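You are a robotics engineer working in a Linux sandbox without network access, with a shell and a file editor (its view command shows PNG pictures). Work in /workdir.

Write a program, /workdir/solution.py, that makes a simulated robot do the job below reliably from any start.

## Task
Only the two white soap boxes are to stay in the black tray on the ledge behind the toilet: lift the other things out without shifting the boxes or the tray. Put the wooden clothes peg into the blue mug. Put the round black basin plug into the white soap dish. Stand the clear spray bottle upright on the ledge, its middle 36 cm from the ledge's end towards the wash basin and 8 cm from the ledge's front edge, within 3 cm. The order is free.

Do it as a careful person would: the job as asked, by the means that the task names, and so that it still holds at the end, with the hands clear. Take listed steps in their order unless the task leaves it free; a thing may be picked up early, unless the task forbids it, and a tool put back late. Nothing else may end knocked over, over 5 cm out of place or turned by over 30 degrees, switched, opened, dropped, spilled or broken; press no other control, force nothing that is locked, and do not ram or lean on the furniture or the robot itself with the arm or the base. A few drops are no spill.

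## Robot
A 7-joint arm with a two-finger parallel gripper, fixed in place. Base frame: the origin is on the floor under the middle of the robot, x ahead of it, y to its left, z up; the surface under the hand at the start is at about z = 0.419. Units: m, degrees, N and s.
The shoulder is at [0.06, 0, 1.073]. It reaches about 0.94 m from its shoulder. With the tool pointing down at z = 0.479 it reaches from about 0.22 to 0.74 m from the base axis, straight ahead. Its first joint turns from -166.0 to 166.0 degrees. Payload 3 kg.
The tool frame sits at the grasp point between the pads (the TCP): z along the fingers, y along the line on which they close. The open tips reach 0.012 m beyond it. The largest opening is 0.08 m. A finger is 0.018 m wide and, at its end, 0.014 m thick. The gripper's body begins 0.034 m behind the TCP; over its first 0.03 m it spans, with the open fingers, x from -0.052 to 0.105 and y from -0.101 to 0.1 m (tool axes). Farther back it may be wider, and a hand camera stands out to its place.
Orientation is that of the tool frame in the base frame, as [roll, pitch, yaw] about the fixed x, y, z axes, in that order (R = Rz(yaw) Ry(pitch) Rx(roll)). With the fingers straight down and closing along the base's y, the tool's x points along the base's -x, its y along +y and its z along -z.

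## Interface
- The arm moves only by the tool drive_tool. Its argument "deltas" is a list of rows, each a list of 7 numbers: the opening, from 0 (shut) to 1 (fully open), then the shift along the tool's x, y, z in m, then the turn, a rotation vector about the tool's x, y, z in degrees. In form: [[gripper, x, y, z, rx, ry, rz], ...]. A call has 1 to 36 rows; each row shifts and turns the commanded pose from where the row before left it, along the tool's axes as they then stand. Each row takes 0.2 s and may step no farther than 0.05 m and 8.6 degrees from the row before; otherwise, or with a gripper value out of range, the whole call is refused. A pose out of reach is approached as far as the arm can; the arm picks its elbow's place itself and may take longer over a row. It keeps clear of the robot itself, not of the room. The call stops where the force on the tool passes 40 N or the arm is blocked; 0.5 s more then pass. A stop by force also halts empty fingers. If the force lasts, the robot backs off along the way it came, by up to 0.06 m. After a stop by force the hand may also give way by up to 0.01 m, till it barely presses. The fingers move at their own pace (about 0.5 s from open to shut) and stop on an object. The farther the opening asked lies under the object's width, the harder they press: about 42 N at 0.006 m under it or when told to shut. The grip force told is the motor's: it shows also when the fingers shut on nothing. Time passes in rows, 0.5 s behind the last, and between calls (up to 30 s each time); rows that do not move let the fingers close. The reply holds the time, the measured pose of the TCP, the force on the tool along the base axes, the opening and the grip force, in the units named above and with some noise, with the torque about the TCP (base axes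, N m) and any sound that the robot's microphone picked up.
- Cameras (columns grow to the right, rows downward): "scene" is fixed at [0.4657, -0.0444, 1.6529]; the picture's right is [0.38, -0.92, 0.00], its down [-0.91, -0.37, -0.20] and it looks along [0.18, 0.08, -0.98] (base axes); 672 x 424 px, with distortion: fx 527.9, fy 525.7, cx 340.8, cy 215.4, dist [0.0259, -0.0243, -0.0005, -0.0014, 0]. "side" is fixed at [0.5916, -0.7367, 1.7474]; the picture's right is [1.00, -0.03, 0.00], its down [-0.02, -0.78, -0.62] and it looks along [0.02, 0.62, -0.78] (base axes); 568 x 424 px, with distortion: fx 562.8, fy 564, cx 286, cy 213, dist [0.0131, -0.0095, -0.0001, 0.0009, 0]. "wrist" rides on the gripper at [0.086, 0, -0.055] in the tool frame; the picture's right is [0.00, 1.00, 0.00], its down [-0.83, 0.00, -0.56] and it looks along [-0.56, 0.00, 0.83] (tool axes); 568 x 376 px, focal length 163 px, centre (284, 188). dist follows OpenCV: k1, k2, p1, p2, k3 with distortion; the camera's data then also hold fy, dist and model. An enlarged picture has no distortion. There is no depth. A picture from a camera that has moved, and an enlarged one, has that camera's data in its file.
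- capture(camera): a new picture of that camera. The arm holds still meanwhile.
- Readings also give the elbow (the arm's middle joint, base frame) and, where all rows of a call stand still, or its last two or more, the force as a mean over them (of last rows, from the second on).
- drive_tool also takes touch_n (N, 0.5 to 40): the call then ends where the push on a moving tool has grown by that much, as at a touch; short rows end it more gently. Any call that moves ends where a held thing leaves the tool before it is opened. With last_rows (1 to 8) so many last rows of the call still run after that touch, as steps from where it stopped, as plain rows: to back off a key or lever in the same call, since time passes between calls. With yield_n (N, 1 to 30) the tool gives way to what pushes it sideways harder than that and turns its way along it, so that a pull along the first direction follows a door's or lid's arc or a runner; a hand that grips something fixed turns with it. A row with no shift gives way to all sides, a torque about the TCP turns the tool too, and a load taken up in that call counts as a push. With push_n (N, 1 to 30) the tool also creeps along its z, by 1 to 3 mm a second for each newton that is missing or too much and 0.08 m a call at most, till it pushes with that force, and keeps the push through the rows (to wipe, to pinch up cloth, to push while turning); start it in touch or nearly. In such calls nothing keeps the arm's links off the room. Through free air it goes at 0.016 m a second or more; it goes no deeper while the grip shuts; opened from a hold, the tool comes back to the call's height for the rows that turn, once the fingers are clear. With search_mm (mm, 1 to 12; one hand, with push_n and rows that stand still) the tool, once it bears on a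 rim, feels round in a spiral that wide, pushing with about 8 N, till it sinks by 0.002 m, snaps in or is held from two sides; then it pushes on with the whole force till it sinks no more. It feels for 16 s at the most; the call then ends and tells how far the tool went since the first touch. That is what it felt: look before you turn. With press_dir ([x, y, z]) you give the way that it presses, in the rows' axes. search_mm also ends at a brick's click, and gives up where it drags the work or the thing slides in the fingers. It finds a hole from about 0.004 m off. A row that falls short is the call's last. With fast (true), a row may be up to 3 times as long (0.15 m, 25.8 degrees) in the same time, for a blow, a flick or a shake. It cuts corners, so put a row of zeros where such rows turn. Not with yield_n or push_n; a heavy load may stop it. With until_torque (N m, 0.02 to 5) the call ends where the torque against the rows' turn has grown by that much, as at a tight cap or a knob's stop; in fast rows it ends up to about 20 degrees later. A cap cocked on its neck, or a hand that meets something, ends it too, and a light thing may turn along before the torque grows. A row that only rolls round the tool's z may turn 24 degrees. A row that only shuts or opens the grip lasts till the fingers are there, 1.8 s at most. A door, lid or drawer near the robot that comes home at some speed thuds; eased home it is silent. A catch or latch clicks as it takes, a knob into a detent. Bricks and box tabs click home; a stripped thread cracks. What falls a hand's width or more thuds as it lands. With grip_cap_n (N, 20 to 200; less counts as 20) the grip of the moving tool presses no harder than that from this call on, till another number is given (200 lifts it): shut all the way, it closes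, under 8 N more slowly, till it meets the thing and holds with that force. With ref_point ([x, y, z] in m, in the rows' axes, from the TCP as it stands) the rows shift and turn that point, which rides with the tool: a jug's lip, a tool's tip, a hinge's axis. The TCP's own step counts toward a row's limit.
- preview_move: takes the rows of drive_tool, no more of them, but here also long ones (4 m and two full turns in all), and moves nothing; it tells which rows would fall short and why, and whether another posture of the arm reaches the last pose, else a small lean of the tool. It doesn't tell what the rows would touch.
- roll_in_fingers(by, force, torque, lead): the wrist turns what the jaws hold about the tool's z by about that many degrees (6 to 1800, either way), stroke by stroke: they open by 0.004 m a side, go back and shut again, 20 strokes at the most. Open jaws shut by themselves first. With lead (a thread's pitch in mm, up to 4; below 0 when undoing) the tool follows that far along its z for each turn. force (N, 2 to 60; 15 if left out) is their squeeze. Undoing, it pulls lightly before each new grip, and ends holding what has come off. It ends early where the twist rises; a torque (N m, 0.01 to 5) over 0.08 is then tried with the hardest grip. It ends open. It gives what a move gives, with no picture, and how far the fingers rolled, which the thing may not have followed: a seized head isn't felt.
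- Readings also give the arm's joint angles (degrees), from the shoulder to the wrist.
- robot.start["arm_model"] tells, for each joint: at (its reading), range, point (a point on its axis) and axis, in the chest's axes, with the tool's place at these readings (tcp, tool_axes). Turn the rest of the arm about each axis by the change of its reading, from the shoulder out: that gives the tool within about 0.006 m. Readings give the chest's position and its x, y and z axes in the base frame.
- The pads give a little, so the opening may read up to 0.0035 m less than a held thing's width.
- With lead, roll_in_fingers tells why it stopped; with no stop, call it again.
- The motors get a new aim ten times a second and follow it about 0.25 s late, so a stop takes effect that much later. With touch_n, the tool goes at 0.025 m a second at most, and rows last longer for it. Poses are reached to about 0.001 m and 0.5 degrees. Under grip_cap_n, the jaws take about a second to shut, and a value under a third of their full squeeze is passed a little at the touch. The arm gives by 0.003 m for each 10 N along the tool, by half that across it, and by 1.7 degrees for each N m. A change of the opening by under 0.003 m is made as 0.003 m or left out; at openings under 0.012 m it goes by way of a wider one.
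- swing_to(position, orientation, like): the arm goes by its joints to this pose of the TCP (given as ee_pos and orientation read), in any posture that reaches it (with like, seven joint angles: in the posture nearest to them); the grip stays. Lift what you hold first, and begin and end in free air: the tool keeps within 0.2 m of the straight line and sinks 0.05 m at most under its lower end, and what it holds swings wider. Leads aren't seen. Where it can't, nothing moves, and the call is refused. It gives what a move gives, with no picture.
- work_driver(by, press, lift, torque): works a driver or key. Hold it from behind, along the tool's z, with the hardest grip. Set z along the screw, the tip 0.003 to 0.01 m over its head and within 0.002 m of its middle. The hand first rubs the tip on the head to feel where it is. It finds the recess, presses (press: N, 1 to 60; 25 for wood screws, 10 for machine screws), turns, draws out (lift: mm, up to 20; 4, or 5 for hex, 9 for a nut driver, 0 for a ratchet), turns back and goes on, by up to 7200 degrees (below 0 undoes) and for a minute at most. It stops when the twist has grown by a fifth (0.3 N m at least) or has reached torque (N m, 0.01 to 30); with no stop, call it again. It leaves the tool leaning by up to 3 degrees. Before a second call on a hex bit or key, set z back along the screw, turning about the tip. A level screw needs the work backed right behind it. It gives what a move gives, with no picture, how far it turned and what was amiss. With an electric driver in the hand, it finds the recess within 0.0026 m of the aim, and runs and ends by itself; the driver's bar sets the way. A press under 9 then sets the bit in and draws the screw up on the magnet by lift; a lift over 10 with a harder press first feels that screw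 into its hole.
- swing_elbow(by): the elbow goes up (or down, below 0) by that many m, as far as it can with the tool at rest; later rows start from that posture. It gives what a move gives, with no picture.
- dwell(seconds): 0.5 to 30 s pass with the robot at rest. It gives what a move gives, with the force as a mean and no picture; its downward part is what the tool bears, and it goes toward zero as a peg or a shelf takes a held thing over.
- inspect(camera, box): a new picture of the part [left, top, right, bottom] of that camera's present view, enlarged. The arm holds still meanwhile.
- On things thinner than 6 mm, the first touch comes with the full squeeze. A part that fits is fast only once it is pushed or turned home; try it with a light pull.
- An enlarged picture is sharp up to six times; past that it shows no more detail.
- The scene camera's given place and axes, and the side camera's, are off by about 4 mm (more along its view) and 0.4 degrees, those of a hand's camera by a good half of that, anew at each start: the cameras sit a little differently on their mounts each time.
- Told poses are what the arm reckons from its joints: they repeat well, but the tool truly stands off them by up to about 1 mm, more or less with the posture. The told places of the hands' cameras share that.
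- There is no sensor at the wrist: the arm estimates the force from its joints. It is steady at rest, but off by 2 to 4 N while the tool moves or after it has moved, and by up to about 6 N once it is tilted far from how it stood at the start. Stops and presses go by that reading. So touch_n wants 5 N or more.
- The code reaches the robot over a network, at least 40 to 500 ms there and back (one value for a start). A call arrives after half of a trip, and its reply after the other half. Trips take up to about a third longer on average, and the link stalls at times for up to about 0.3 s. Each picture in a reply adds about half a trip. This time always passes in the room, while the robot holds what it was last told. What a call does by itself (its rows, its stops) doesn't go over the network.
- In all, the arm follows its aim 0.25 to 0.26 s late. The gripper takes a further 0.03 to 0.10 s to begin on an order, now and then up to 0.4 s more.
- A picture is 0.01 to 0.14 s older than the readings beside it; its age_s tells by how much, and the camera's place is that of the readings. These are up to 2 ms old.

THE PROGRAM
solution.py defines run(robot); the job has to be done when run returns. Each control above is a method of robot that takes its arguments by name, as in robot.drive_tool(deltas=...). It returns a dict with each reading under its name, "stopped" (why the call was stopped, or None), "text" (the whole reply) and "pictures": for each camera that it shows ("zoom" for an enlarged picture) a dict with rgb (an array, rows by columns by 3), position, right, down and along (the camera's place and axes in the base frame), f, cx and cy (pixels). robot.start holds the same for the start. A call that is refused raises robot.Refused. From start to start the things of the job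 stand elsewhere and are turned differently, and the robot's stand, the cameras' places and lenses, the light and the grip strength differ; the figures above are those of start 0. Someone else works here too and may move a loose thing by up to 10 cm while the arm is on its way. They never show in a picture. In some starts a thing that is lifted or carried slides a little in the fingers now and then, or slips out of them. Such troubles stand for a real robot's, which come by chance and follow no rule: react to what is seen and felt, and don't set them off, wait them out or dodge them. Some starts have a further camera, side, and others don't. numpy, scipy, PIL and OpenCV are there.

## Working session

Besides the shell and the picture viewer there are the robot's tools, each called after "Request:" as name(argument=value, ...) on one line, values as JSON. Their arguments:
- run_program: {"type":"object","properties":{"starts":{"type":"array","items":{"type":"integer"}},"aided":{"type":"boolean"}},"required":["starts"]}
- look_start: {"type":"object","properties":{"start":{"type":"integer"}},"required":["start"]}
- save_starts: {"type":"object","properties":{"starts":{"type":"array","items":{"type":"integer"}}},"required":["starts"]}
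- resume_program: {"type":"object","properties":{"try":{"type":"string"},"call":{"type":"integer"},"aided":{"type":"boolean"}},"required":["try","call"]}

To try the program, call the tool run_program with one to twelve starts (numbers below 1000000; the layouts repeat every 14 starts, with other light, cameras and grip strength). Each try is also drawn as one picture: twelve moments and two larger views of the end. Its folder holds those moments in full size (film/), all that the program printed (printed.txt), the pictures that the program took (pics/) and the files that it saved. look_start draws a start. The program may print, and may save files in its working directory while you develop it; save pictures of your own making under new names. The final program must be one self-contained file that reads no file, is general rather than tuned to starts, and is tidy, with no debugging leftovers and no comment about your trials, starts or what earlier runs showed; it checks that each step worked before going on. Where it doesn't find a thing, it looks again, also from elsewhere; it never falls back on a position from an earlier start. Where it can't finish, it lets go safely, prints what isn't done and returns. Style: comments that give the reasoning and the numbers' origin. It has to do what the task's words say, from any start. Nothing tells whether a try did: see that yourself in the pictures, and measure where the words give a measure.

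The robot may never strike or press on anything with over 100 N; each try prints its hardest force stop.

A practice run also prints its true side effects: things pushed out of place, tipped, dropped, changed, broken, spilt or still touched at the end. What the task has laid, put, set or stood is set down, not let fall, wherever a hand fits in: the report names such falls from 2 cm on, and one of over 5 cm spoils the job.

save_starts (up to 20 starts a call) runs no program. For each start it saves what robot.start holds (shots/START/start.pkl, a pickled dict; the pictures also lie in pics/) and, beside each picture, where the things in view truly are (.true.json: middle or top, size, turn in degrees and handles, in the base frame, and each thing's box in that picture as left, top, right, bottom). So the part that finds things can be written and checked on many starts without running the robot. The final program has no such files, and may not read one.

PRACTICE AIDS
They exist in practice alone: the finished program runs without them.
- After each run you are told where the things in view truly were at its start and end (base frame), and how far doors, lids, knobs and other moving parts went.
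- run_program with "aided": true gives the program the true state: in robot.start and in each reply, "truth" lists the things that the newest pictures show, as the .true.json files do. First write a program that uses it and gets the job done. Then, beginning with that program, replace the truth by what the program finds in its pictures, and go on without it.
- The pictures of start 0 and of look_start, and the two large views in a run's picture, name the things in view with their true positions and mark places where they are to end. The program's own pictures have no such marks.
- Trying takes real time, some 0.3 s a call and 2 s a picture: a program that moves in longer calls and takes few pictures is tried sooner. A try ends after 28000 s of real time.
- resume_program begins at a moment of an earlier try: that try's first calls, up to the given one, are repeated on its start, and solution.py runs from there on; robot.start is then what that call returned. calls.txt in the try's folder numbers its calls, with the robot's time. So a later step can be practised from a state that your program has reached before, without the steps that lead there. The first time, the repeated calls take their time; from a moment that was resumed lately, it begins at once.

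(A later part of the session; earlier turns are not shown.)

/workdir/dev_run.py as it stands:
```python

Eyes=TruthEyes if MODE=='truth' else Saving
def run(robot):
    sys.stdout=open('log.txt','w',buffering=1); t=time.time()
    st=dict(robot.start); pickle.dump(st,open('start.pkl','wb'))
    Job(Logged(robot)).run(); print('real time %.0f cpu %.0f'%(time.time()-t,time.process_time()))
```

```bash
cd /workdir && ls -la . src && cat build.sh && wc -l src/*.py
```

```text
.:
total 196
drwxr-xr-x  8 agent agent  4096 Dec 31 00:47 .
drwxr-xr-x 22 root  root   4096 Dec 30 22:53 ..
-rwxr-xr-x  1 agent agent   172 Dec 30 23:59 build.sh
-rw-r--r--  1 agent agent   680 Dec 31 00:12 corp.py
-rw-r--r--  1 agent agent   287 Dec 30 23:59 dev_run.py
-rw-r--r--  1 agent agent  2982 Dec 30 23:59 dev_truth.py
-rw-r--r--  1 agent agent  1272 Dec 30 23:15 feas.py
-rw-r--r--  1 agent agent  4090 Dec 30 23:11 geo0.py
-rw-r--r--  1 agent agent   466 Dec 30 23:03 grid.py
-rw-r--r--  1 agent agent  2616 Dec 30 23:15 kin0.py
-rw-r--r--  1 agent agent  1598 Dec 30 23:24 layouts.py
-rw-r--r--  1 agent agent  1983 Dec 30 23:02 lib0.py
-rw-r--r--  1 agent agent  1085 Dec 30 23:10 m1.py
-rw-r--r--  1 agent agent   558 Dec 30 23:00 mont.py
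-rw-r--r--  1 agent agent  2945 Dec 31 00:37 pc.py
drwxr-xr-x  2 agent agent  4096 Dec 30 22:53 pics
-rw-r--r--  1 agent agent  1361 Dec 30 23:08 rect.py
drwxr-xr-x 36 agent agent  4096 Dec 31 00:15 runs
drwxr-xr-x 22 agent agent  4096 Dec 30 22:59 shots
-rw-r--r--  1 agent agent 52395 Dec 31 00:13 solution.py
drwxr-xr-x  2 agent agent  4096 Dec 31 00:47 src
drwxr-xr-x  3 agent agent  4096 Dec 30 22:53 start0
-rw-r--r--  1 agent agent   421 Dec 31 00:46 t1.py
-rw-r--r--  1 agent agent  3382 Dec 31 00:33 t2.py
-rw-r--r--  1 agent agent  2223 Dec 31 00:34 t3.py
-rw-r--r--  1 agent agent  2721 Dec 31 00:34 t4.py
-rw-r--r--  1 agent agent   596 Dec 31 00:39 t5.py
-rw-r--r--  1 agent agent  1787 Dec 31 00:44 t6.py
-rw-r--r--  1 agent agent   322 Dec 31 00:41 t6s.py
-rw-r--r--  1 agent agent  1161 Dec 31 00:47 t7.py
-rw-r--r--  1 agent agent  1040 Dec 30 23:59 t_dbg.py
-rw-r--r--  1 agent agent  1337 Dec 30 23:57 t_plan.py
-rw-r--r--  1 agent agent  1049 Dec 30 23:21 t_swing.py
-rw-r--r--  1 agent agent   537 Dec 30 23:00 tr.py
drwxr-xr-x  2 agent agent  4096 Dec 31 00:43 v

src:
total 80
drwxr-xr-x 2 agent agent  4096 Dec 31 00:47 .
drwxr-xr-x 8 agent agent  4096 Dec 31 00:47 ..
-rw-r--r-- 1 agent agent  9912 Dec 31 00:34 a_geometry.py
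-rw-r--r-- 1 agent agent  8960 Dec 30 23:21 b_arm.py
-rw-r--r-- 1 agent agent 16532 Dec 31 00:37 c_plan.py
-rw-r--r-- 1 agent agent 16173 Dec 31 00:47 d_see.py
-rw-r--r-- 1 agent agent  9294 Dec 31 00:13 e_job.py
#!/bin/sh
cd /workdir
case "$1" in
truth|log) (cat src/*.py layouts.py; echo "MODE='$1'"; cat dev_truth.py dev_run.py) > solution.py;;
*) cat src/*.py > solution.py;;
esac
  226 src/a_geometry.py
  173 src/b_arm.py
  286 src/c_plan.py
  282 src/d_see.py
  197 src/e_job.py
 1164 total
```

```bash
cd /workdir && cat src/a_geometry.py src/b_arm.py
```

```text
"""Clear the black tray on the toilet's ledge of all but the soap boxes.

The peg goes into the mug, the plug into the soap dish and the spray bottle to a measured spot.
Everything is reckoned in the ledge's frame, which is found in the pictures: the origin is on the
ledge's top, at the front corner towards the wash basin, u points to the wall, v to the basin
and z up. Lengths are in m and angles in degrees.

The things stand a finger's width from each other and from the wall, and the hand is 0.2 m wide.
So each grasp and each release is chosen by its clearance in a model of what has been seen.
"""
from collections import namedtuple
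from itertools import product

import cv2
import numpy as np
from scipy.optimize import least_squares
from scipy.spatial.transform import Rotation

# ------------------------------------------------------------------------------------------------
# Shapes. Sizes are those of the things and the room, measured in enlarged pictures.
# ------------------------------------------------------------------------------------------------

LEDGE_HEIGHT, LEDGE_DEPTH, LEDGE_LENGTH = 0.589, 0.164, 0.8
BOTTLE_GOAL = np.array([0.08, -0.36])  # the task's 8 cm from the front edge, 36 cm from the end
TRAY_FLOOR, DISH_FLOOR, MUG_FLOOR = 0.004, 0.009, 0.005  # above the ledge
MUG_HEIGHT, BOX_HEIGHT = 0.095, 0.034
UP = np.array([0.0, 0.0, 1.0])

Pose = namedtuple("Pose", "p R")
Thing = namedtuple("Thing", "kind u v z yaw")  # u, v, z: the middle of its foot

# An upright prism on a rectangle of half-sides a and b with corners rounded by r; it is hollow
# where its wall has a thickness.
Prism = namedtuple("Prism", "u v a b r z0 z1 wall yaw", defaults=(0.0, 0.0))


def cylinder(r, z0, z1, wall=0.0):
    return Prism(0, 0, r, r, r, z0, z1, wall)


def block(u0, u1, v0, v1, z0, z1):
    return Prism((u0 + u1) / 2, (v0 + v1) / 2, (u1 - u0) / 2, (v1 - v0) / 2, 0, z0, z1)


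# Each thing's own x runs along its length: to the peg's handles, the bottle's nozzle and the
# mug's handle.
SHAPES = {
    "tray": [Prism(0, 0, 0.1025, 0.1275, 0.025, 0, z, wall)  # its rim slopes
             for z, wall in ((0.016, 0.004), (0.011, 0.008), (0.007, 0.012))],
    "box": [Prism(0, 0, 0.046, 0.031, 0.004, 0, 0.031), Prism(0, 0, 0.043, 0.028, 0.003, 0, 0.034)],
    "peg": [Prism(0, 0, 0.036, 0.007, 0.002, 0, 0.010)],
    "plug": [cylinder(0.033, 0, 0.006), cylinder(0.010, 0.006, 0.029)],
    "bottle": [cylinder(0.024, 0, 0.127), cylinder(0.020, 0.127, 0.138),
               cylinder(0.0145, 0.138, 0.164),
               block(-0.028, 0.037, -0.009, 0.009, 0.164, 0.205),  # head
               block(0.018, 0.036, -0.006, 0.006, 0.153, 0.180)],  # trigger
    "dish": [Prism(0, 0, 0.0625, 0.045, 0.022, 0, 0.024, wall=0.004)],
    "mug": [cylinder(0.039, 0, MUG_HEIGHT, wall=0.003),
            block(0.039, 0.077, -0.007, 0.007, 0.02, 0.088)],
    "dispenser": [Prism(0, 0, 0.057, 0.044, 0.025, 0, 0.19),
                  block(-0.02, 0.02, -0.062, 0.062, 0.035, 0.065)],  # its key, on either side
}

ROOM = [
    block(LEDGE_DEPTH, 1, -2, 2, -1, 2),  # wall
    block(0.084, 0.16, -0.525, -0.455, 0.375, 0.445),  # flush valve
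    block(0.145, 0.16, -0.57, -0.41, 0.33, 0.49),  # its rosette
    block(-0.10, 0, -0.24, -0.07, -0.4, -0.05),  # hand spray and its valve
    block(-0.56, 0, -0.66, -0.29, -1, -0.15),  # toilet
    block(-0.22, 0.16, 0.19, 0.9, 0.05, 0.16),  # the wash basin's counter
    block(-0.22, 0.16, 0.23, 0.9, 0.16, 0.28),  # wash basin
    block(-0.40, 0.16, -2, -0.95, -1, 0.50),  # cabinet and what stands on it
]
LEDGE = block(-0.004, LEDGE_DEPTH, -LEDGE_LENGTH - 0.004, 0.004, -1, 0)  # its black slab juts out by 4 mm


def turn(axis, angle):
    """Rotation matrices about the y or z axis; the angle may be an array."""
    c, s = np.cos(np.radians(angle)), np.sin(np.radians(angle))
    o = np.zeros_like(c)
    cells = [c, -s, o, s, c, o, o, o, o + 1] if axis == "z" else [c, o, s, o, o + 1, o, -s, o, c]
    return np.stack(cells, -1).reshape(*np.shape(angle), 3, 3)


def tool_axes(yaw, tilt, roll=0):
    """The fingers point at the wall, turned left by yaw and raised from the plumb line by tilt.
    With roll 0 the hand's camera is under the hand, with 180 over it."""
    return turn("z", yaw) @ turn("y", 180 - tilt) @ turn("z", roll)


def angle_between(R0, R1):
    return np.degrees(Rotation.from_matrix(R0.T @ R1).magnitude())


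def wrap(angle, period=360):
    return (angle + period / 2) % period - period / 2


def shifted(pose, by):
    return Pose(pose.p + by, pose.R)


def backed(pose, by):
    return shifted(pose, -by * pose.R[:, 2])


def pose_of(thing):
    return Pose(np.array([thing.u, thing.v, thing.z]), turn("z", thing.yaw))


def relative(frame, pose):
    return Pose(frame.R.T @ (pose.p - frame.p), frame.R.T @ pose.R)


def absolute(frame, pose):
    return Pose(frame.p + frame.R @ pose.p, frame.R @ pose.R)


def carried(frame, points):
    return frame.p + points @ frame.R.T


def between(a, b, step, step_angle):
    """Evenly spaced poses on the straight way from a to b, without a."""
    rotation = Rotation.from_matrix(a.R.T @ b.R).as_rotvec()
    n = max(1, int(np.ceil(max(np.linalg.norm(b.p - a.p) / step,
                               np.degrees(np.linalg.norm(rotation)) / step_angle))))
    shares = np.arange(1, n + 1) / n
    turns = Rotation.from_rotvec(shares[:, None] * rotation).as_matrix()
    return [Pose(a.p + s * (b.p - a.p), a.R @ R) for s, R in zip(shares, turns)]


def along(path, step=0.015, step_angle=7):
    return [path[0]] + [pose for a, b in zip(path, path[1:]) for pose in between(a, b, step, step_angle)]


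def prisms(*things):
    """The things' parts in the ledge's frame."""
    parts = []
    for thing in things:
        for part in SHAPES[thing.kind]:
            u, v, _ = carried(pose_of(thing), np.array([part.u, part.v, 0]))
            parts.append(part._replace(u=u, v=v, yaw=thing.yaw, z0=thing.z + part.z0, z1=thing.z + part.z1))
    return parts


def flat_distance(points, part):
    """Signed distance of the points from a prism, seen from above."""
    c, s = float(np.cos(np.radians(part.yaw))), float(np.sin(np.radians(part.yaw)))
    du, dv = points[..., 0] - float(part.u), points[..., 1] - float(part.v)
    a = np.abs(du * c + dv * s) - (part.a - part.r)
    b = np.abs(dv * c - du * s) - (part.b - part.r)
    flat = np.sqrt(np.maximum(a, 0) ** 2 + np.maximum(b, 0) ** 2) + np.minimum(np.maximum(a, b), 0) - part.r
    return np.abs(flat + part.wall / 2) - part.wall / 2 if part.wall else flat


def distance(points, part):
    flat = flat_distance(points, part)
    high = np.maximum(float(part.z0) - points[..., 2], points[..., 2] - float(part.z1))
    return np.sqrt(np.maximum(flat, 0) ** 2 + np.maximum(high, 0) ** 2) + np.minimum(np.maximum(flat, high), 0)


def clouds(poses, points):
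    """The points carried to each of the poses."""
    p = np.array([pose.p for pose in poses], np.float32)
    R = np.array([pose.R for pose in poses], np.float32)
    return p[:, None] + points.astype(np.float32) @ R.transpose(0, 2, 1)


def clearance(poses, points, parts):
    """For each pose of the tool, the least distance of its points from the parts."""
    cloud = clouds(poses, points)
    return np.min([distance(cloud, part).min(1) for part in parts], 0)


def footprint(part):
    """The corners (x, y) of a polygon round a prism."""
    angles = np.radians(np.linspace(0, 90, 8)[None] + np.array([0, 90, 180, 270])[:, None])
    corners = np.array([[1, 1], [-1, 1], [-1, -1], [1, -1]]) * [part.a - part.r, part.b - part.r]
    return (corners[:, None] + part.r * np.stack([np.cos(angles), np.sin(angles)], -1)).reshape(-1, 2) + [part.u, part.v]


def outline(part, step):
    """Points about a step apart round a prism's footprint."""
    ring = footprint(part)
    ring = np.vstack([ring, ring[:1]])
    way = np.r_[0, np.cumsum(np.linalg.norm(np.diff(ring, axis=0), axis=1))]
    at = np.linspace(0, way[-1], max(8, int(way[-1] / step)), endpoint=False)
    return np.stack([np.interp(at, way, column) for column in ring.T], 1)


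def at_height(points, z):
    return np.c_[points, np.full(len(points), z)]


def mantle(parts, step):
    """Points on the sides of prisms."""
    return np.vstack([at_height(outline(part, step), z) for part in parts
                      for z in np.linspace(part.z0, part.z1, 2 + int((part.z1 - part.z0) / (1.5 * step)))])


def hand_body():
    """Points on the hand without its fingers, in the tool's axes."""
    housing = np.vstack([mantle([block(-0.02, 0.02, -0.102, 0.102, -0.108, -0.034)], 0.009),
                         [[0, y, -0.034] for y in np.linspace(-0.1, 0.1, 21)]])
    bulge = np.interp(housing[:, 2], [-0.09, -0.04, -0.034], [0.55, 0.2, 0])  # thicker in the middle
    housing[:, 0] *= 1 + bulge * np.clip(1 - np.abs(housing[:, 1]) / 0.1, 0, 1)
    cube = mantle([block(-0.012, 0.012, -0.012, 0.012, -0.012, 0.012)], 0.008)
    camera = cube @ turn("y", -34.2).T + [0.0935, 0, -0.066]
    stalk = np.linspace([0.03, 0, -0.089], [0.083, 0, -0.068], 7)
    black_block = mantle([block(-0.052, -0.03, -0.016, 0.016, -0.081, -0.045)], 0.009)
    wrist = mantle([cylinder(0.046, -0.29, -0.109), block(-0.04, 0.04, -0.088, -0.03, -0.148, -0.11),
                    block(-0.008, 0.008, 0.05, 0.105, -0.13, -0.11)], 0.025)
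    return np.vstack([housing, camera, stalk, black_block, wrist])


HAND = hand_body()


def fingers(gap):
    """Points on the fingers. The pads span z from -7 to 12 mm; behind them the fingers bend out."""
    side = [(0, 0.012), (0.007, 0.012), (0.014, 0.012), (0, 0.003), (0.014, 0.003), (0, -0.007), (0.016, -0.006),
            (0.0184, -0.010), (0.0208, -0.014), (0.0232, -0.018), (0.0256, -0.022), (0.0256, -0.028),
            (0.0256, -0.034)]
    return np.array([[x, s * (gap / 2 + y), z] for y, z in side for x in (-0.009, 0, 0.009) for s in (-1, 1)])


# ------------------------------------------------------------------------------------------------
# The arm
# ------------------------------------------------------------------------------------------------

# The step from each joint to the next with all joints at zero, read off robot.start["arm_model"].
# The joints turn about z and y by turns.
LINKS = np.array([[0, 0, 0], [0, 0, 0], [0.0825, 0, 0.316], [-0.0825, 0, 0.384], [0, 0, 0],
                  [-0.088, 0, 0], [0, 0, 0.207]])
FULL_GAP = 0.08


class Setback(Exception):
    """A step didn't work; the job goes on with a new look at everything."""


class Arm:
    """Moves and kinematics, with poses in the frame that self.frame gives in the base's."""

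    def __init__(self, robot):
        self.robot = robot
        self.reading = robot.start
        self.frame = Pose(np.zeros(3), np.eye(3))
        self.gap = FULL_GAP  # the opening that the fingers were last told
        model = robot.start["arm_model"]
        self.low, self.high = np.array(model["range"]).T
        self.shoulder_in_base = np.add(robot.start["chest position"], model["point"][0])

    @property
    def shoulder(self):
        return relative(self.frame, Pose(self.shoulder_in_base, np.eye(3)))

    @property
    def pose(self):
        R = Rotation.from_euler("xyz", self.reading["orientation"], degrees=True).as_matrix()
        return relative(self.frame, Pose(np.array(self.reading["ee_pos"]), R))

    @property
    def joints(self):
        return np.array(self.reading["joint angles"])

    def forward(self, q):
        """For rows of joint angles: the tool's places and axes, and the joints' places and axes."""
        p, R = np.tile(self.shoulder.p, (len(q), 1)), np.tile(self.shoulder.R, (len(q), 1, 1))
        places, axes = [], []
        for i, link in enumerate(LINKS):
            places.append(p)
            axes.append(R[:, :, 1 if i % 2 else 2])
            R = R @ turn("y" if i % 2 else "z", q[:, i])
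            p = p + R @ link
        return p, R, np.stack(places, 1), np.stack(axes, 1)

    def postures(self, pose):
        """The joint angles that reach a pose. Given the last joint, the rest follows in closed form."""
        p, R = relative(self.shoulder, pose)
        q7 = np.arange(self.low[6], self.high[6], 2.0)
        R6 = R @ turn("z", -q7)
        wrist = p - R @ LINKS[6] - R6 @ LINKS[5]
        back = -np.einsum("nji,nj->ni", R6, wrist)  # from the wrist to the shoulder, in link 6's axes
        upper, fore = np.linalg.norm(LINKS[2]), np.linalg.norm(LINKS[3])
        crook = np.arcsin(LINKS[2, 0] / upper) - np.arcsin(LINKS[3, 0] / fore)  # q4 at full stretch
        found = []
        with np.errstate(invalid="ignore"):
            q4 = np.degrees(crook + np.arccos(((back ** 2).sum(1) - upper ** 2 - fore ** 2) / (2 * upper * fore)))
            back4 = -turn("y", -q4) @ LINKS[2] - LINKS[3]  # the same in link 4's axes
            roll = np.degrees(np.arcsin(-back[:, 1] / back4[:, 0]))
        for q5 in (roll, 180 - roll):
            q6 = np.degrees(np.arctan2(back4[:, 0] * np.cos(np.radians(q5)), back4[:, 2])
                            - np.arctan2(back[:, 0], back[:, 2]))
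            R3 = R6 @ turn("y", -q6) @ turn("z", -q5) @ turn("y", -q4)
            q123 = np.degrees([np.arctan2(R3[:, 1, 2], R3[:, 0, 2]), np.arccos(np.clip(R3[:, 2, 2], -1, 1)),
                               np.arctan2(R3[:, 2, 1], -R3[:, 2, 0])])
            found.append(np.c_[q123.T, q4, wrap(q5), wrap(q6), q7])
        q = np.vstack(found)
        q = q[np.isfinite(q).all(1)]
        return q[self.play(q) > 0]

    def play(self, q):
        """Degrees to the nearest joint limit; a stretched elbow (q4 = 27) counts as one."""
        return np.minimum(np.minimum(q - self.low, self.high - q).min(-1), q[..., 3] - 27)

    def link_clearance(self, q, parts):
        """Least distance of the elbow, forearm and wrist, taken as balls, from the parts."""
        _, _, places, axes = self.forward(q)
        elbow, wrist, sideways = places[:, 3], places[:, 5], axes[:, 5]
        crank = wrist + 0.085 * sideways  # the forearm holds the wrist from one side
        balls = np.stack([elbow, (elbow + wrist) / 2, crank - 0.1 * axes[:, 4], crank, wrist], 1)
        radii = np.array([0.11, 0.08, 0.05, 0.06, 0.068])
        return np.min([(distance(balls, part) - radii).min(1) for part in parts], 0)

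    def follow(self, q, poses, parts):
        """Foresee rows from each posture in q: the controller takes the least joint motion.
        Gives the last postures and the least play on the way, with 2 mm of the links' clearance
        counted as a degree."""
        q, worst = q.copy(), np.full(len(q), np.inf)
        for pose in poses:
            for _ in range(2):
                p, R, places, axes = self.forward(q)
                twist = pose.R @ R.transpose(0, 2, 1)
                error = np.c_[pose.p - p, (twist - twist.transpose(0, 2, 1))[:, [2, 0, 1], [1, 2, 0]] / 2]
                Jt = np.concatenate([np.cross(axes, p[:, None] - places), axes], 2)
                step = Jt @ np.linalg.solve(Jt.transpose(0, 2, 1) @ Jt + 1e-5 * np.eye(6), error[..., None])
                q += np.degrees(step[..., 0])
            worst = np.min([worst, self.play(q), (self.link_clearance(q, parts) - 0.005) / 0.002], 0)
            worst[np.linalg.norm(error[:, :3], axis=1) > 0.004] = -np.inf
        return q, worst

    def drive(self, rows, **options):
        self.reading = self.robot.drive_tool(deltas=rows, **options)
        return self.reading["stopped"]

    def move(self, goal, step=0.03, **options):
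        """Go straight to a pose, a step a row. Gives the reason if the call was stopped."""
        for _ in range(6):  # a call has 36 rows at most, and one that falls short ends it
            poses = [self.pose] + between(self.pose, goal, step, 6)[:36]
            steps = [relative(a, b) for a, b in zip(poses, poses[1:])]
            stopped = self.drive([[self.gap / FULL_GAP, *s.p, *Rotation.from_matrix(s.R).as_rotvec(degrees=True)]
                                  for s in steps], **options)
            if stopped or self.is_at(goal):
                return stopped
        return "the arm falls short"

    def is_at(self, goal):
        return np.linalg.norm(self.pose.p - goal.p) < 0.002 and angle_between(self.pose.R, goal.R) < 1.2

    def go(self, *path, **options):
        """Go along a path that should be free. One call a leg, so that no corner is cut."""
        for goal in path:
            stopped = self.move(goal, **options)
            if stopped:
                raise Setback(f"the hand was stopped on its way ({stopped})")

    def set_gap(self, gap, **options):
        self.gap = gap
        self.drive([[gap / FULL_GAP, 0, 0, 0, 0, 0, 0]] * 3, **options)
        return self.reading["width"]

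    def swing(self, goal, parts):
        """Change to another posture along straight lines in joint space that clear the parts."""
        start = self.joints
        stand = Prism(*self.shoulder.p[:2], 0.26, 0.26, 0.26, -1, 0.17)  # the robot's own pedestal

        def line(a, b, degrees):
            return np.linspace(a, b, 2 + int(np.abs(b - a).max() / degrees))

        def room(q):
            poses = [Pose(*pair) for pair in zip(*self.forward(q)[:2])]
            hand = clearance(poses, np.vstack([HAND[::5], fingers(self.gap)[::3]]), parts + [stand])
            return min(hand.min(), self.link_clearance(q, parts).min())

        # 4 cm to spare, or nearly as much as the two ends have. Failing that, the way leads through
        # a posture with the upper arm raised, which draws the hand up and away from the wall.
        wanted = min(0.04, 0.8 * room(np.array([start, goal])))
        middle = (start + goal) / 2
        ways = [[start, goal]] + [[start, np.clip(middle + [0, -rise, 0, fold, 0, 0, 0], self.low + 5, self.high - 5), goal]
                                  for rise, fold in product((12, 25, 40, 55), (0, 15, 30, -15))]
        for way in ways:
            if room(np.vstack([line(a, b, 3) for a, b in zip(way, way[1:])])) >= wanted:
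                break
        else:
            raise Setback("no free way to the next posture")
        # In hops of 50 degrees swing_to has no cause to leave the line that was checked.
        for q in np.vstack([line(a, b, 50)[1:] for a, b in zip(way, way[1:])]):
            p, R, _, _ = self.forward(q[None])
            p, R = absolute(self.frame, Pose(p[0], R[0]))
            try:
                self.reading = self.robot.swing_to(position=p, like=q,
                                                   orientation=Rotation.from_matrix(R).as_euler("xyz", degrees=True))
            except self.robot.Refused as refusal:
                raise Setback(f"a swing was refused ({refusal})") from None
            if self.reading["stopped"] or np.abs(self.joints - q).max() > 25:
                raise Setback("a swing ended in another posture")
```

```bash
cd /workdir && cat src/c_plan.py
```

```text
# ------------------------------------------------------------------------------------------------
# Choosing grasps, releases and the ways between them
# ------------------------------------------------------------------------------------------------

# Width at the grasp, and the openings to come with and to let go with. They are kept small where
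# the fingers have to pass between the soap boxes or come out of the mug.
Jaws = namedtuple("Jaws", "width open loose")
JAWS = {"peg": Jaws(0.014, 0.023, 0.020), "plug": Jaws(0.018, 0.032, 0.028),
        "bottle": Jaws(0.048, 0.076, 0.070)}

AMPLE = 0.010  # clearance past which more is no better: several times the error of sight and arm
LEAST = 0.002  # clearance under which nothing is tried
PLAY = 5  # degrees that a foreseen posture has to keep from the joints' limits

Option = namedtuple("Option", "score room pose way_out")  # way_out: from the pose to free air
Plan = namedtuple("Plan", "room posture approach carry retreat")


def obstacles(things, without=()):
    return ROOM + prisms(*(thing for name, thing in things.items() if name not in without))


def inside(point, thing):
    """How far a point lies within the thing's footprint; below 0 if it lies outside."""
    return -flat_distance(np.asarray(point), prisms(thing)[0]._replace(wall=0))


def ground(points, things):
    """Height of what a thing comes to rest on at the points."""
    floors = {"tray": TRAY_FLOOR, "dish": DISH_FLOOR, "box": TRAY_FLOOR + BOX_HEIGHT}
    heights = [floors.get(thing.kind, 0) * (inside(points, thing) > 0) for thing in things.values()]
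    return np.max(heights, 0, initial=0)


def tips_at(point, yaw, tilt, roll):
    """The pose of the tool that has the fingertips' lowest edge at the point."""
    return Pose(point - tool_axes(yaw, tilt) @ [0.009, 0, 0.012], tool_axes(yaw, tilt, roll))


def grasps(thing):
    """Poses of the tool that hold the thing, each with a cost that weighs against clearance. The
    fingers always close level, so that the grip doesn't tip it."""
    foot = pose_of(thing).p
    if thing.kind == "peg":
        # By one end, so that it can hang into the mug; rather the jaws' end, which doesn't give,
        # and with the camera over it. The tips come x from the peg's middle and z over the floor.
        # The closing fingers straighten a peg that lies a little askew in them.
        for end, x, z, skew, tilt, roll in product((0, 180), (0.02, 0.025, 0.028), (0.0015, 0.0035),
                                                   (0, -7, 7), range(0, 60, 5), (0, 180)):
            cost = (0.002 * bool(end) + 0.4 * abs(x - 0.025) + 0.6 * (z - 0.0015) + 3e-4 * abs(skew)
                    + 3e-5 * abs(tilt - 45) + 0.003 * (not roll))
            yield tips_at(foot + turn("z", thing.yaw + end) @ [-x, 0, z], thing.yaw + end + skew, tilt, roll), cost
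    elif thing.kind == "plug":
        # By its knob, with the fingertips just clear of the disc.
        for yaw, tilt in product(range(-90, 91, 5), range(5, 45, 5)):
            yield backed(Pose(foot + 0.027 * UP, tool_axes(yaw, tilt)), 0.001), 2e-5 * abs(yaw) + 5e-5 * abs(tilt - 20)
    else:
        # By its body, and low, so that it can slide some way before the pads come to its shoulder
        # and trigger. The camera is over the hand, next to the head. The pads' middle is 2.5 mm
        # beyond the TCP.
        for z, yaw, tilt in product((0.085, 0.09, 0.1), range(-45, 46, 5), range(70, 95, 5)):
            yield backed(Pose(foot + z * UP, tool_axes(yaw, tilt, 180)), 0.0025), 2e-5 * abs(yaw) + 0.3 * (z - 0.085)


def hanging_in(mug, held):
    """Poses of the tool that hang the peg into the mug, with costs. The peg is as long as the mug is
    wide, so it has to go in end first, and the lower that end gets, the better."""
    ends = carried(held, np.array([[-0.036, 0, 0.005], [0.036, 0, 0.005]]))
    for yaw, tilt, roll in product(range(-60, 61, 10), range(15, 75, 5), (0, 180)):
        R = tool_axes(yaw, tilt, roll)
        low_end = min(ends @ R.T, key=lambda end: end[2])
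        for over_rim in (-0.006, 0, 0.007, 0.014) if low_end[2] < -0.045 else ():
            p = [mug.u, mug.v, MUG_HEIGHT + over_rim] - 0.35 * low_end * [1, 1, 0]
            yield Pose(p, R), 0.3 * (p[2] + low_end[2] - 0.03) + 2e-5 * abs(yaw)


def standing_on(feet, held, yaws):
    """Poses of the tool that stand the held thing on one of the feet, each given with a cost."""
    upright = held.R.T  # the tool's axes when the thing stands at yaw 0
    heading = np.degrees(np.arctan2(upright[0, 1], upright[1, 1]))
    for (foot, cost), yaw in product(feet, yaws):
        R = turn("z", yaw + heading + (180 if (turn("z", heading) @ upright)[0, 2] < 0 else 0)) @ upright
        yield Pose(foot - R @ held.p, R), cost + 2e-5 * abs(yaw)


class Planner:
    """Plans how to move one thing among the others as they were last seen: to its goal, or with
    park to any free place nearby, to be taken up afresh."""

    def __init__(self, arm, things, name, park=False):
        self.arm, self.things, self.name, self.park = arm, things, name, park
        self.jaws = JAWS[name]
        self.others = obstacles(things, [name])
        self.body = mantle(SHAPES[name], 0.007)

    def grasps(self):
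        return grasps(self.things[self.name])

    def releases(self, start, held):
        """Poses of the tool that put the thing down, with costs. held is its pose in the tool's frame."""
        if self.park:
            here = absolute(start, held).p
            spots = [here[:2], *product((0.05, 0.08, 0.12), here[1] + np.arange(-0.24, 0.1, 0.03))]
            feet = [(np.r_[spot, ground(spot, self.things)], 0.05 * np.linalg.norm(spot - here[:2])) for spot in spots]
            safe = [(foot, cost) for foot, cost in feet
                    if foot[0] > 0.03 and -LEDGE_LENGTH + 0.05 < foot[1] < -0.04 and foot[2] <= TRAY_FLOOR]
            return standing_on(safe, held, range(-45, 46, 15))
        if self.name == "peg":
            return hanging_in(self.things["mug"], held)
        if self.name == "plug":  # the dish's floor is 35 mm longer than the plug is wide
            feet = [(carried(pose_of(self.things["dish"]), np.array([x, 0, DISH_FLOOR])), 0.2 * abs(x))
                    for x in (0, -0.007, 0.007, -0.013, 0.013)]
        else:  # up to half of the 3 cm allowed may be used to keep off a neighbour
            feet = [(np.r_[BOTTLE_GOAL + off, 0], 0.4 * np.hypot(*off)) for off in product((0, -0.01, 0.01), repeat=2)]
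        return standing_on(feet, held, range(-90, 91, 5))

    def room(self, poses, gap, own=()):
        """Clearance of the hand. The fingertips may come down to the ledge and up to the thing."""
        return np.minimum(clearance(poses, HAND, self.others + [LEDGE, *own]),
                          clearance(poses, fingers(gap), self.others))

    def ranked(self, candidates, gap, own=(), load=None):
        """The best candidates that the arm reaches, best first, each with its best way out."""
        candidates = list(candidates)
        if not candidates:
            return []
        poses, costs = zip(*candidates)
        room = self.room(poses, gap, own)
        if load is not None:
            room = np.minimum(room, clearance(poses, load, self.others))
        options, reach = [], {}
        for i in np.argsort(costs - np.minimum(room, AMPLE)):
            if room[i] < LEAST:
                continue
            # Poses that are turned alike are reached alike, and the best of them stands for all.
            axes = tuple(poses[i].R.round(2).flat)
            if axes in reach:
                continue
            reach[axes] = self.arm.play(self.arm.postures(poses[i])).max(initial=0)
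            # The way up is also that of the thing; the empty hand may instead leave backwards.
            up, back = 0.05 * UP, -0.055 * poses[i].R[:, 2]
            rising, leaving = (self.room([shifted(poses[i], share * way) for share in (0.1, 0.25, 0.5, 1)], gap).min()
                               for way in (up, back))
            way_out = back if self.name == "bottle" or leaving > rising else up
            least = min(room[i], rising, leaving if way_out is back else np.inf)
            if reach[axes] > PLAY and least >= LEAST:
                options.append(Option(min(least, AMPLE) - costs[i] - 2e-4 * max(0, 18 - reach[axes]), least, poses[i], way_out))
            if len(options) == 20:
                break
        return sorted(options, key=lambda option: -option.score)

    def stand_off(self, option, own):
        """The poses from an option out to where the arm has room to swing."""
        near = shifted(option.pose, option.way_out)
        best = None
        for back, up in sorted(product((0.03, 0.06, 0.09, 0.12), (0, 0.03, 0.06, 0.1)), key=sum):
            far = shifted(near, [-back, 0, up])
            room = self.room(between(near, far, 0.015, 7), self.jaws.open, own)
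            rank = (min(room.min(), option.room), min(room[-1], 0.055))
            if best is None or rank > best[0]:
                best = rank, far
        return [option.pose, near, best[1]]

    def lifted(self, path, load, aside):
        """The path at the least heights at which hand and load pass over all that is within aside."""
        solids = [part if part.z1 < 0.02 else part._replace(wall=0) for part in self.others if part.z0 < 0.25]
        solids.append(LEDGE._replace(z1=TRAY_FLOOR))

        def rise(points, margin):
            cloud = clouds(path, points)
            lowest = [np.where(flat_distance(cloud, part) < aside, cloud[..., 2] - part.z1, 1).min(1) for part in solids]
            return margin - np.min(lowest, 0)

        margin = 0.008
        if self.name == "peg":  # it may swing down in the fingers till it hangs 7 cm under them
            margin = np.maximum(0.015, [0.075 + (load @ pose.R[2]).min() for pose in path])
        z = [pose.p[2] for pose in path] + np.maximum(rise(load, margin), rise(np.vstack([HAND[::2], fingers(self.jaws.width)]), AMPLE))
        z = np.max([z, np.r_[z[1:], 0], np.r_[0, z[:-1]]], 0)  # up a step early, down a step late
        z = np.minimum(np.maximum.accumulate(z), np.maximum.accumulate(z[::-1])[::-1])  # and only once
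        return [Pose(np.r_[pose.p[:2], height], pose.R) for pose, height in zip(path, z)]

    def carries(self, start, release, held, aside):
        """Ways from start to a release: low and far from the ledge's edge, so that a thing that
        slips out doesn't fall far."""
        load = carried(held, self.body)
        # A half turn of the hand may go either way round.
        rotation = Rotation.from_matrix(start.R.T @ release.R).as_rotvec()
        middles = [start.R @ Rotation.from_rotvec(rotation / 2).as_matrix()]
        if np.linalg.norm(rotation) > 2:
            z = start.R[:, 2] + release.R[:, 2]
            z /= np.linalg.norm(z)
            y = np.cross(z, np.cross(UP, z))
            y /= np.linalg.norm(y)
            middles = [np.c_[np.cross(side * y, z), side * y, z] for side in (1, -1)]
        for middle in middles:
            best, least_cost = None, np.inf
            for u in (start.p[0], release.p[0], 0.09, 0.06, 0.03, -0.01):
                b, c = (shifted(pose, [u - pose.p[0], 0, 0]) for pose in (start, release))
                path = self.lifted(along([start, b, Pose((b.p + c.p) / 2, middle), c, release], 0.015, 10), load, aside)
                middle_of_load = clouds(path, load.mean(0)[None])[:, 0]
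                cost = (middle_of_load[:, 2] + 2 * np.maximum(0, 0.06 - middle_of_load[:, 0])).mean() + 2e-4 * len(path)
                if cost < least_cost and middle_of_load[:, 2].max() < 0.26:
                    best, least_cost = path, cost
            if best:
                yield best + [release]

    def deliveries(self, start, held, room):
        """Ways to put the held thing down and leave it, best first: (option, carry, retreat)."""
        for option in self.ranked(self.releases(start, held), self.jaws.loose, load=carried(held, self.body))[:8]:
            own = [] if self.name == "peg" else prisms(standing(self.name, absolute(option.pose, held)))
            retreat = self.stand_off(option, own)[1:]
            for carry in self.carries(start, option.pose, held, 0.8 * min(room, option.room, AMPLE)):
                yield option, carry, retreat

    def delivery(self, held):
        """The best delivery from where the arm now is, or None."""
        start = self.arm.pose
        for option, carry, retreat in self.deliveries(start, held, max(LEAST, self.room([start], self.jaws.width)[0])):
            if self.arm.follow(self.arm.joints[None], along([start] + carry + retreat), self.others)[1][0] > 0:
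                return Plan(option.room, None, [], carry, retreat)
        return None

    def plan(self):
        """The best way through the whole move that one posture of the arm can follow, or None."""
        thing = self.things[self.name]
        own = prisms(thing)
        best, best_score, tilts = None, -np.inf, []
        for grasp in self.ranked(self.grasps(), self.jaws.open, own):
            tilt = round(grasp.pose.R[2, 2], 2), round(grasp.pose.R[2, 0], 2)
            if grasp.score <= best_score or tilts.count(tilt) == 2:
                continue
            tilts.append(tilt)
            approach = self.stand_off(grasp, own)[::-1]
            first = self.arm.postures(approach[0])
            at_grasp, play = self.arm.follow(first, along(approach), self.others)
            first, at_grasp, play = (x[play > PLAY] for x in (first, at_grasp, play))
            if not len(first):
                continue
            for release, carry, retreat in self.deliveries(grasp.pose, relative(grasp.pose, pose_of(thing)), grasp.room):
                if min(grasp.score, release.score) <= best_score:
                    break
                least = np.minimum(play, self.arm.follow(at_grasp, along([grasp.pose] + carry + retreat), self.others)[1])
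                # Of the postures with play enough, the one nearest to the present posture.
                i = np.argmax(np.minimum(least, 18) - 0.02 * np.abs(first - self.arm.joints).max(1))
                score = min(grasp.score, release.score) - 2e-4 * max(0, 12 - least[i])
                if least[i] > PLAY and score > best_score:
                    best_score = score + 5e-4  # searching on for less than that isn't worth while
                    best = Plan(min(grasp.room, release.room), first[i], approach, carry, retreat)
        return best


class Dragger(Planner):
    """The fingers don't fit round a peg that lies close beside something. Then their shut tips
    press on it and draw it to where they do: rubber holds better on it than its floor does."""

    def __init__(self, arm, things):
        super().__init__(arm, things, "peg")
        self.jaws = Jaws(0, 0, 0)

    def grasps(self):
        # The tips are 28 mm wide together, so they may stand off to one side. 1.5 mm into the
        # peg's top makes about 5 N.
        for x, y, yaw, tilt in product((-0.02, 0, 0.02), (0, -0.006, 0.006, -0.011, 0.011), range(-30, 31, 10), (10, 20, 30)):
            point = carried(pose_of(self.things["peg"]), np.array([x, 0, 0.0085])) + turn("z", yaw) @ [0, y, 0]
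            yield tips_at(point, yaw, tilt, 180), 0.05 * abs(x) + 0.3 * abs(y) + 2e-5 * abs(yaw)

    def deliveries(self, start, held, room):
        peg = self.things["peg"]
        askew = wrap(peg.yaw, 180)
        turns = np.clip([-askew, -askew / 2], -35, 35)  # towards lying square to the wall
        moves = list(product(np.arange(-0.032, 0.02, 0.004), np.arange(-0.028, 0.03, 0.004), turns))
        pegs = [peg._replace(u=peg.u + du, v=peg.v + dv, yaw=peg.yaw + by) for du, dv, by in moves]
        then = self.room([tips_at(pose_of(p).p + turn("z", wrap(p.yaw, 180)) @ [-0.025, 0, 0.0015], wrap(p.yaw, 180), 30, 180)
                          for p in pegs], JAWS["peg"].open)
        ends = [(absolute(pose_of(p), relative(held, Pose(np.zeros(3), np.eye(3)))),
                 AMPLE - min(free, AMPLE) + 0.05 * np.hypot(du, dv) + 1e-4 * abs(askew + by))
                for p, free, (du, dv, by) in zip(pegs, then, moves) if p.u > 0.005]
        for option in self.ranked(ends, 0, load=carried(held, self.body)):
            yield option, [option.pose], self.stand_off(option, [])[1:]


def standing(kind, pose):
    """A thing at a pose, taken as upright."""
    return Thing(kind, *pose.p, np.degrees(np.arctan2(pose.R[1, 0], pose.R[0, 0])))
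```

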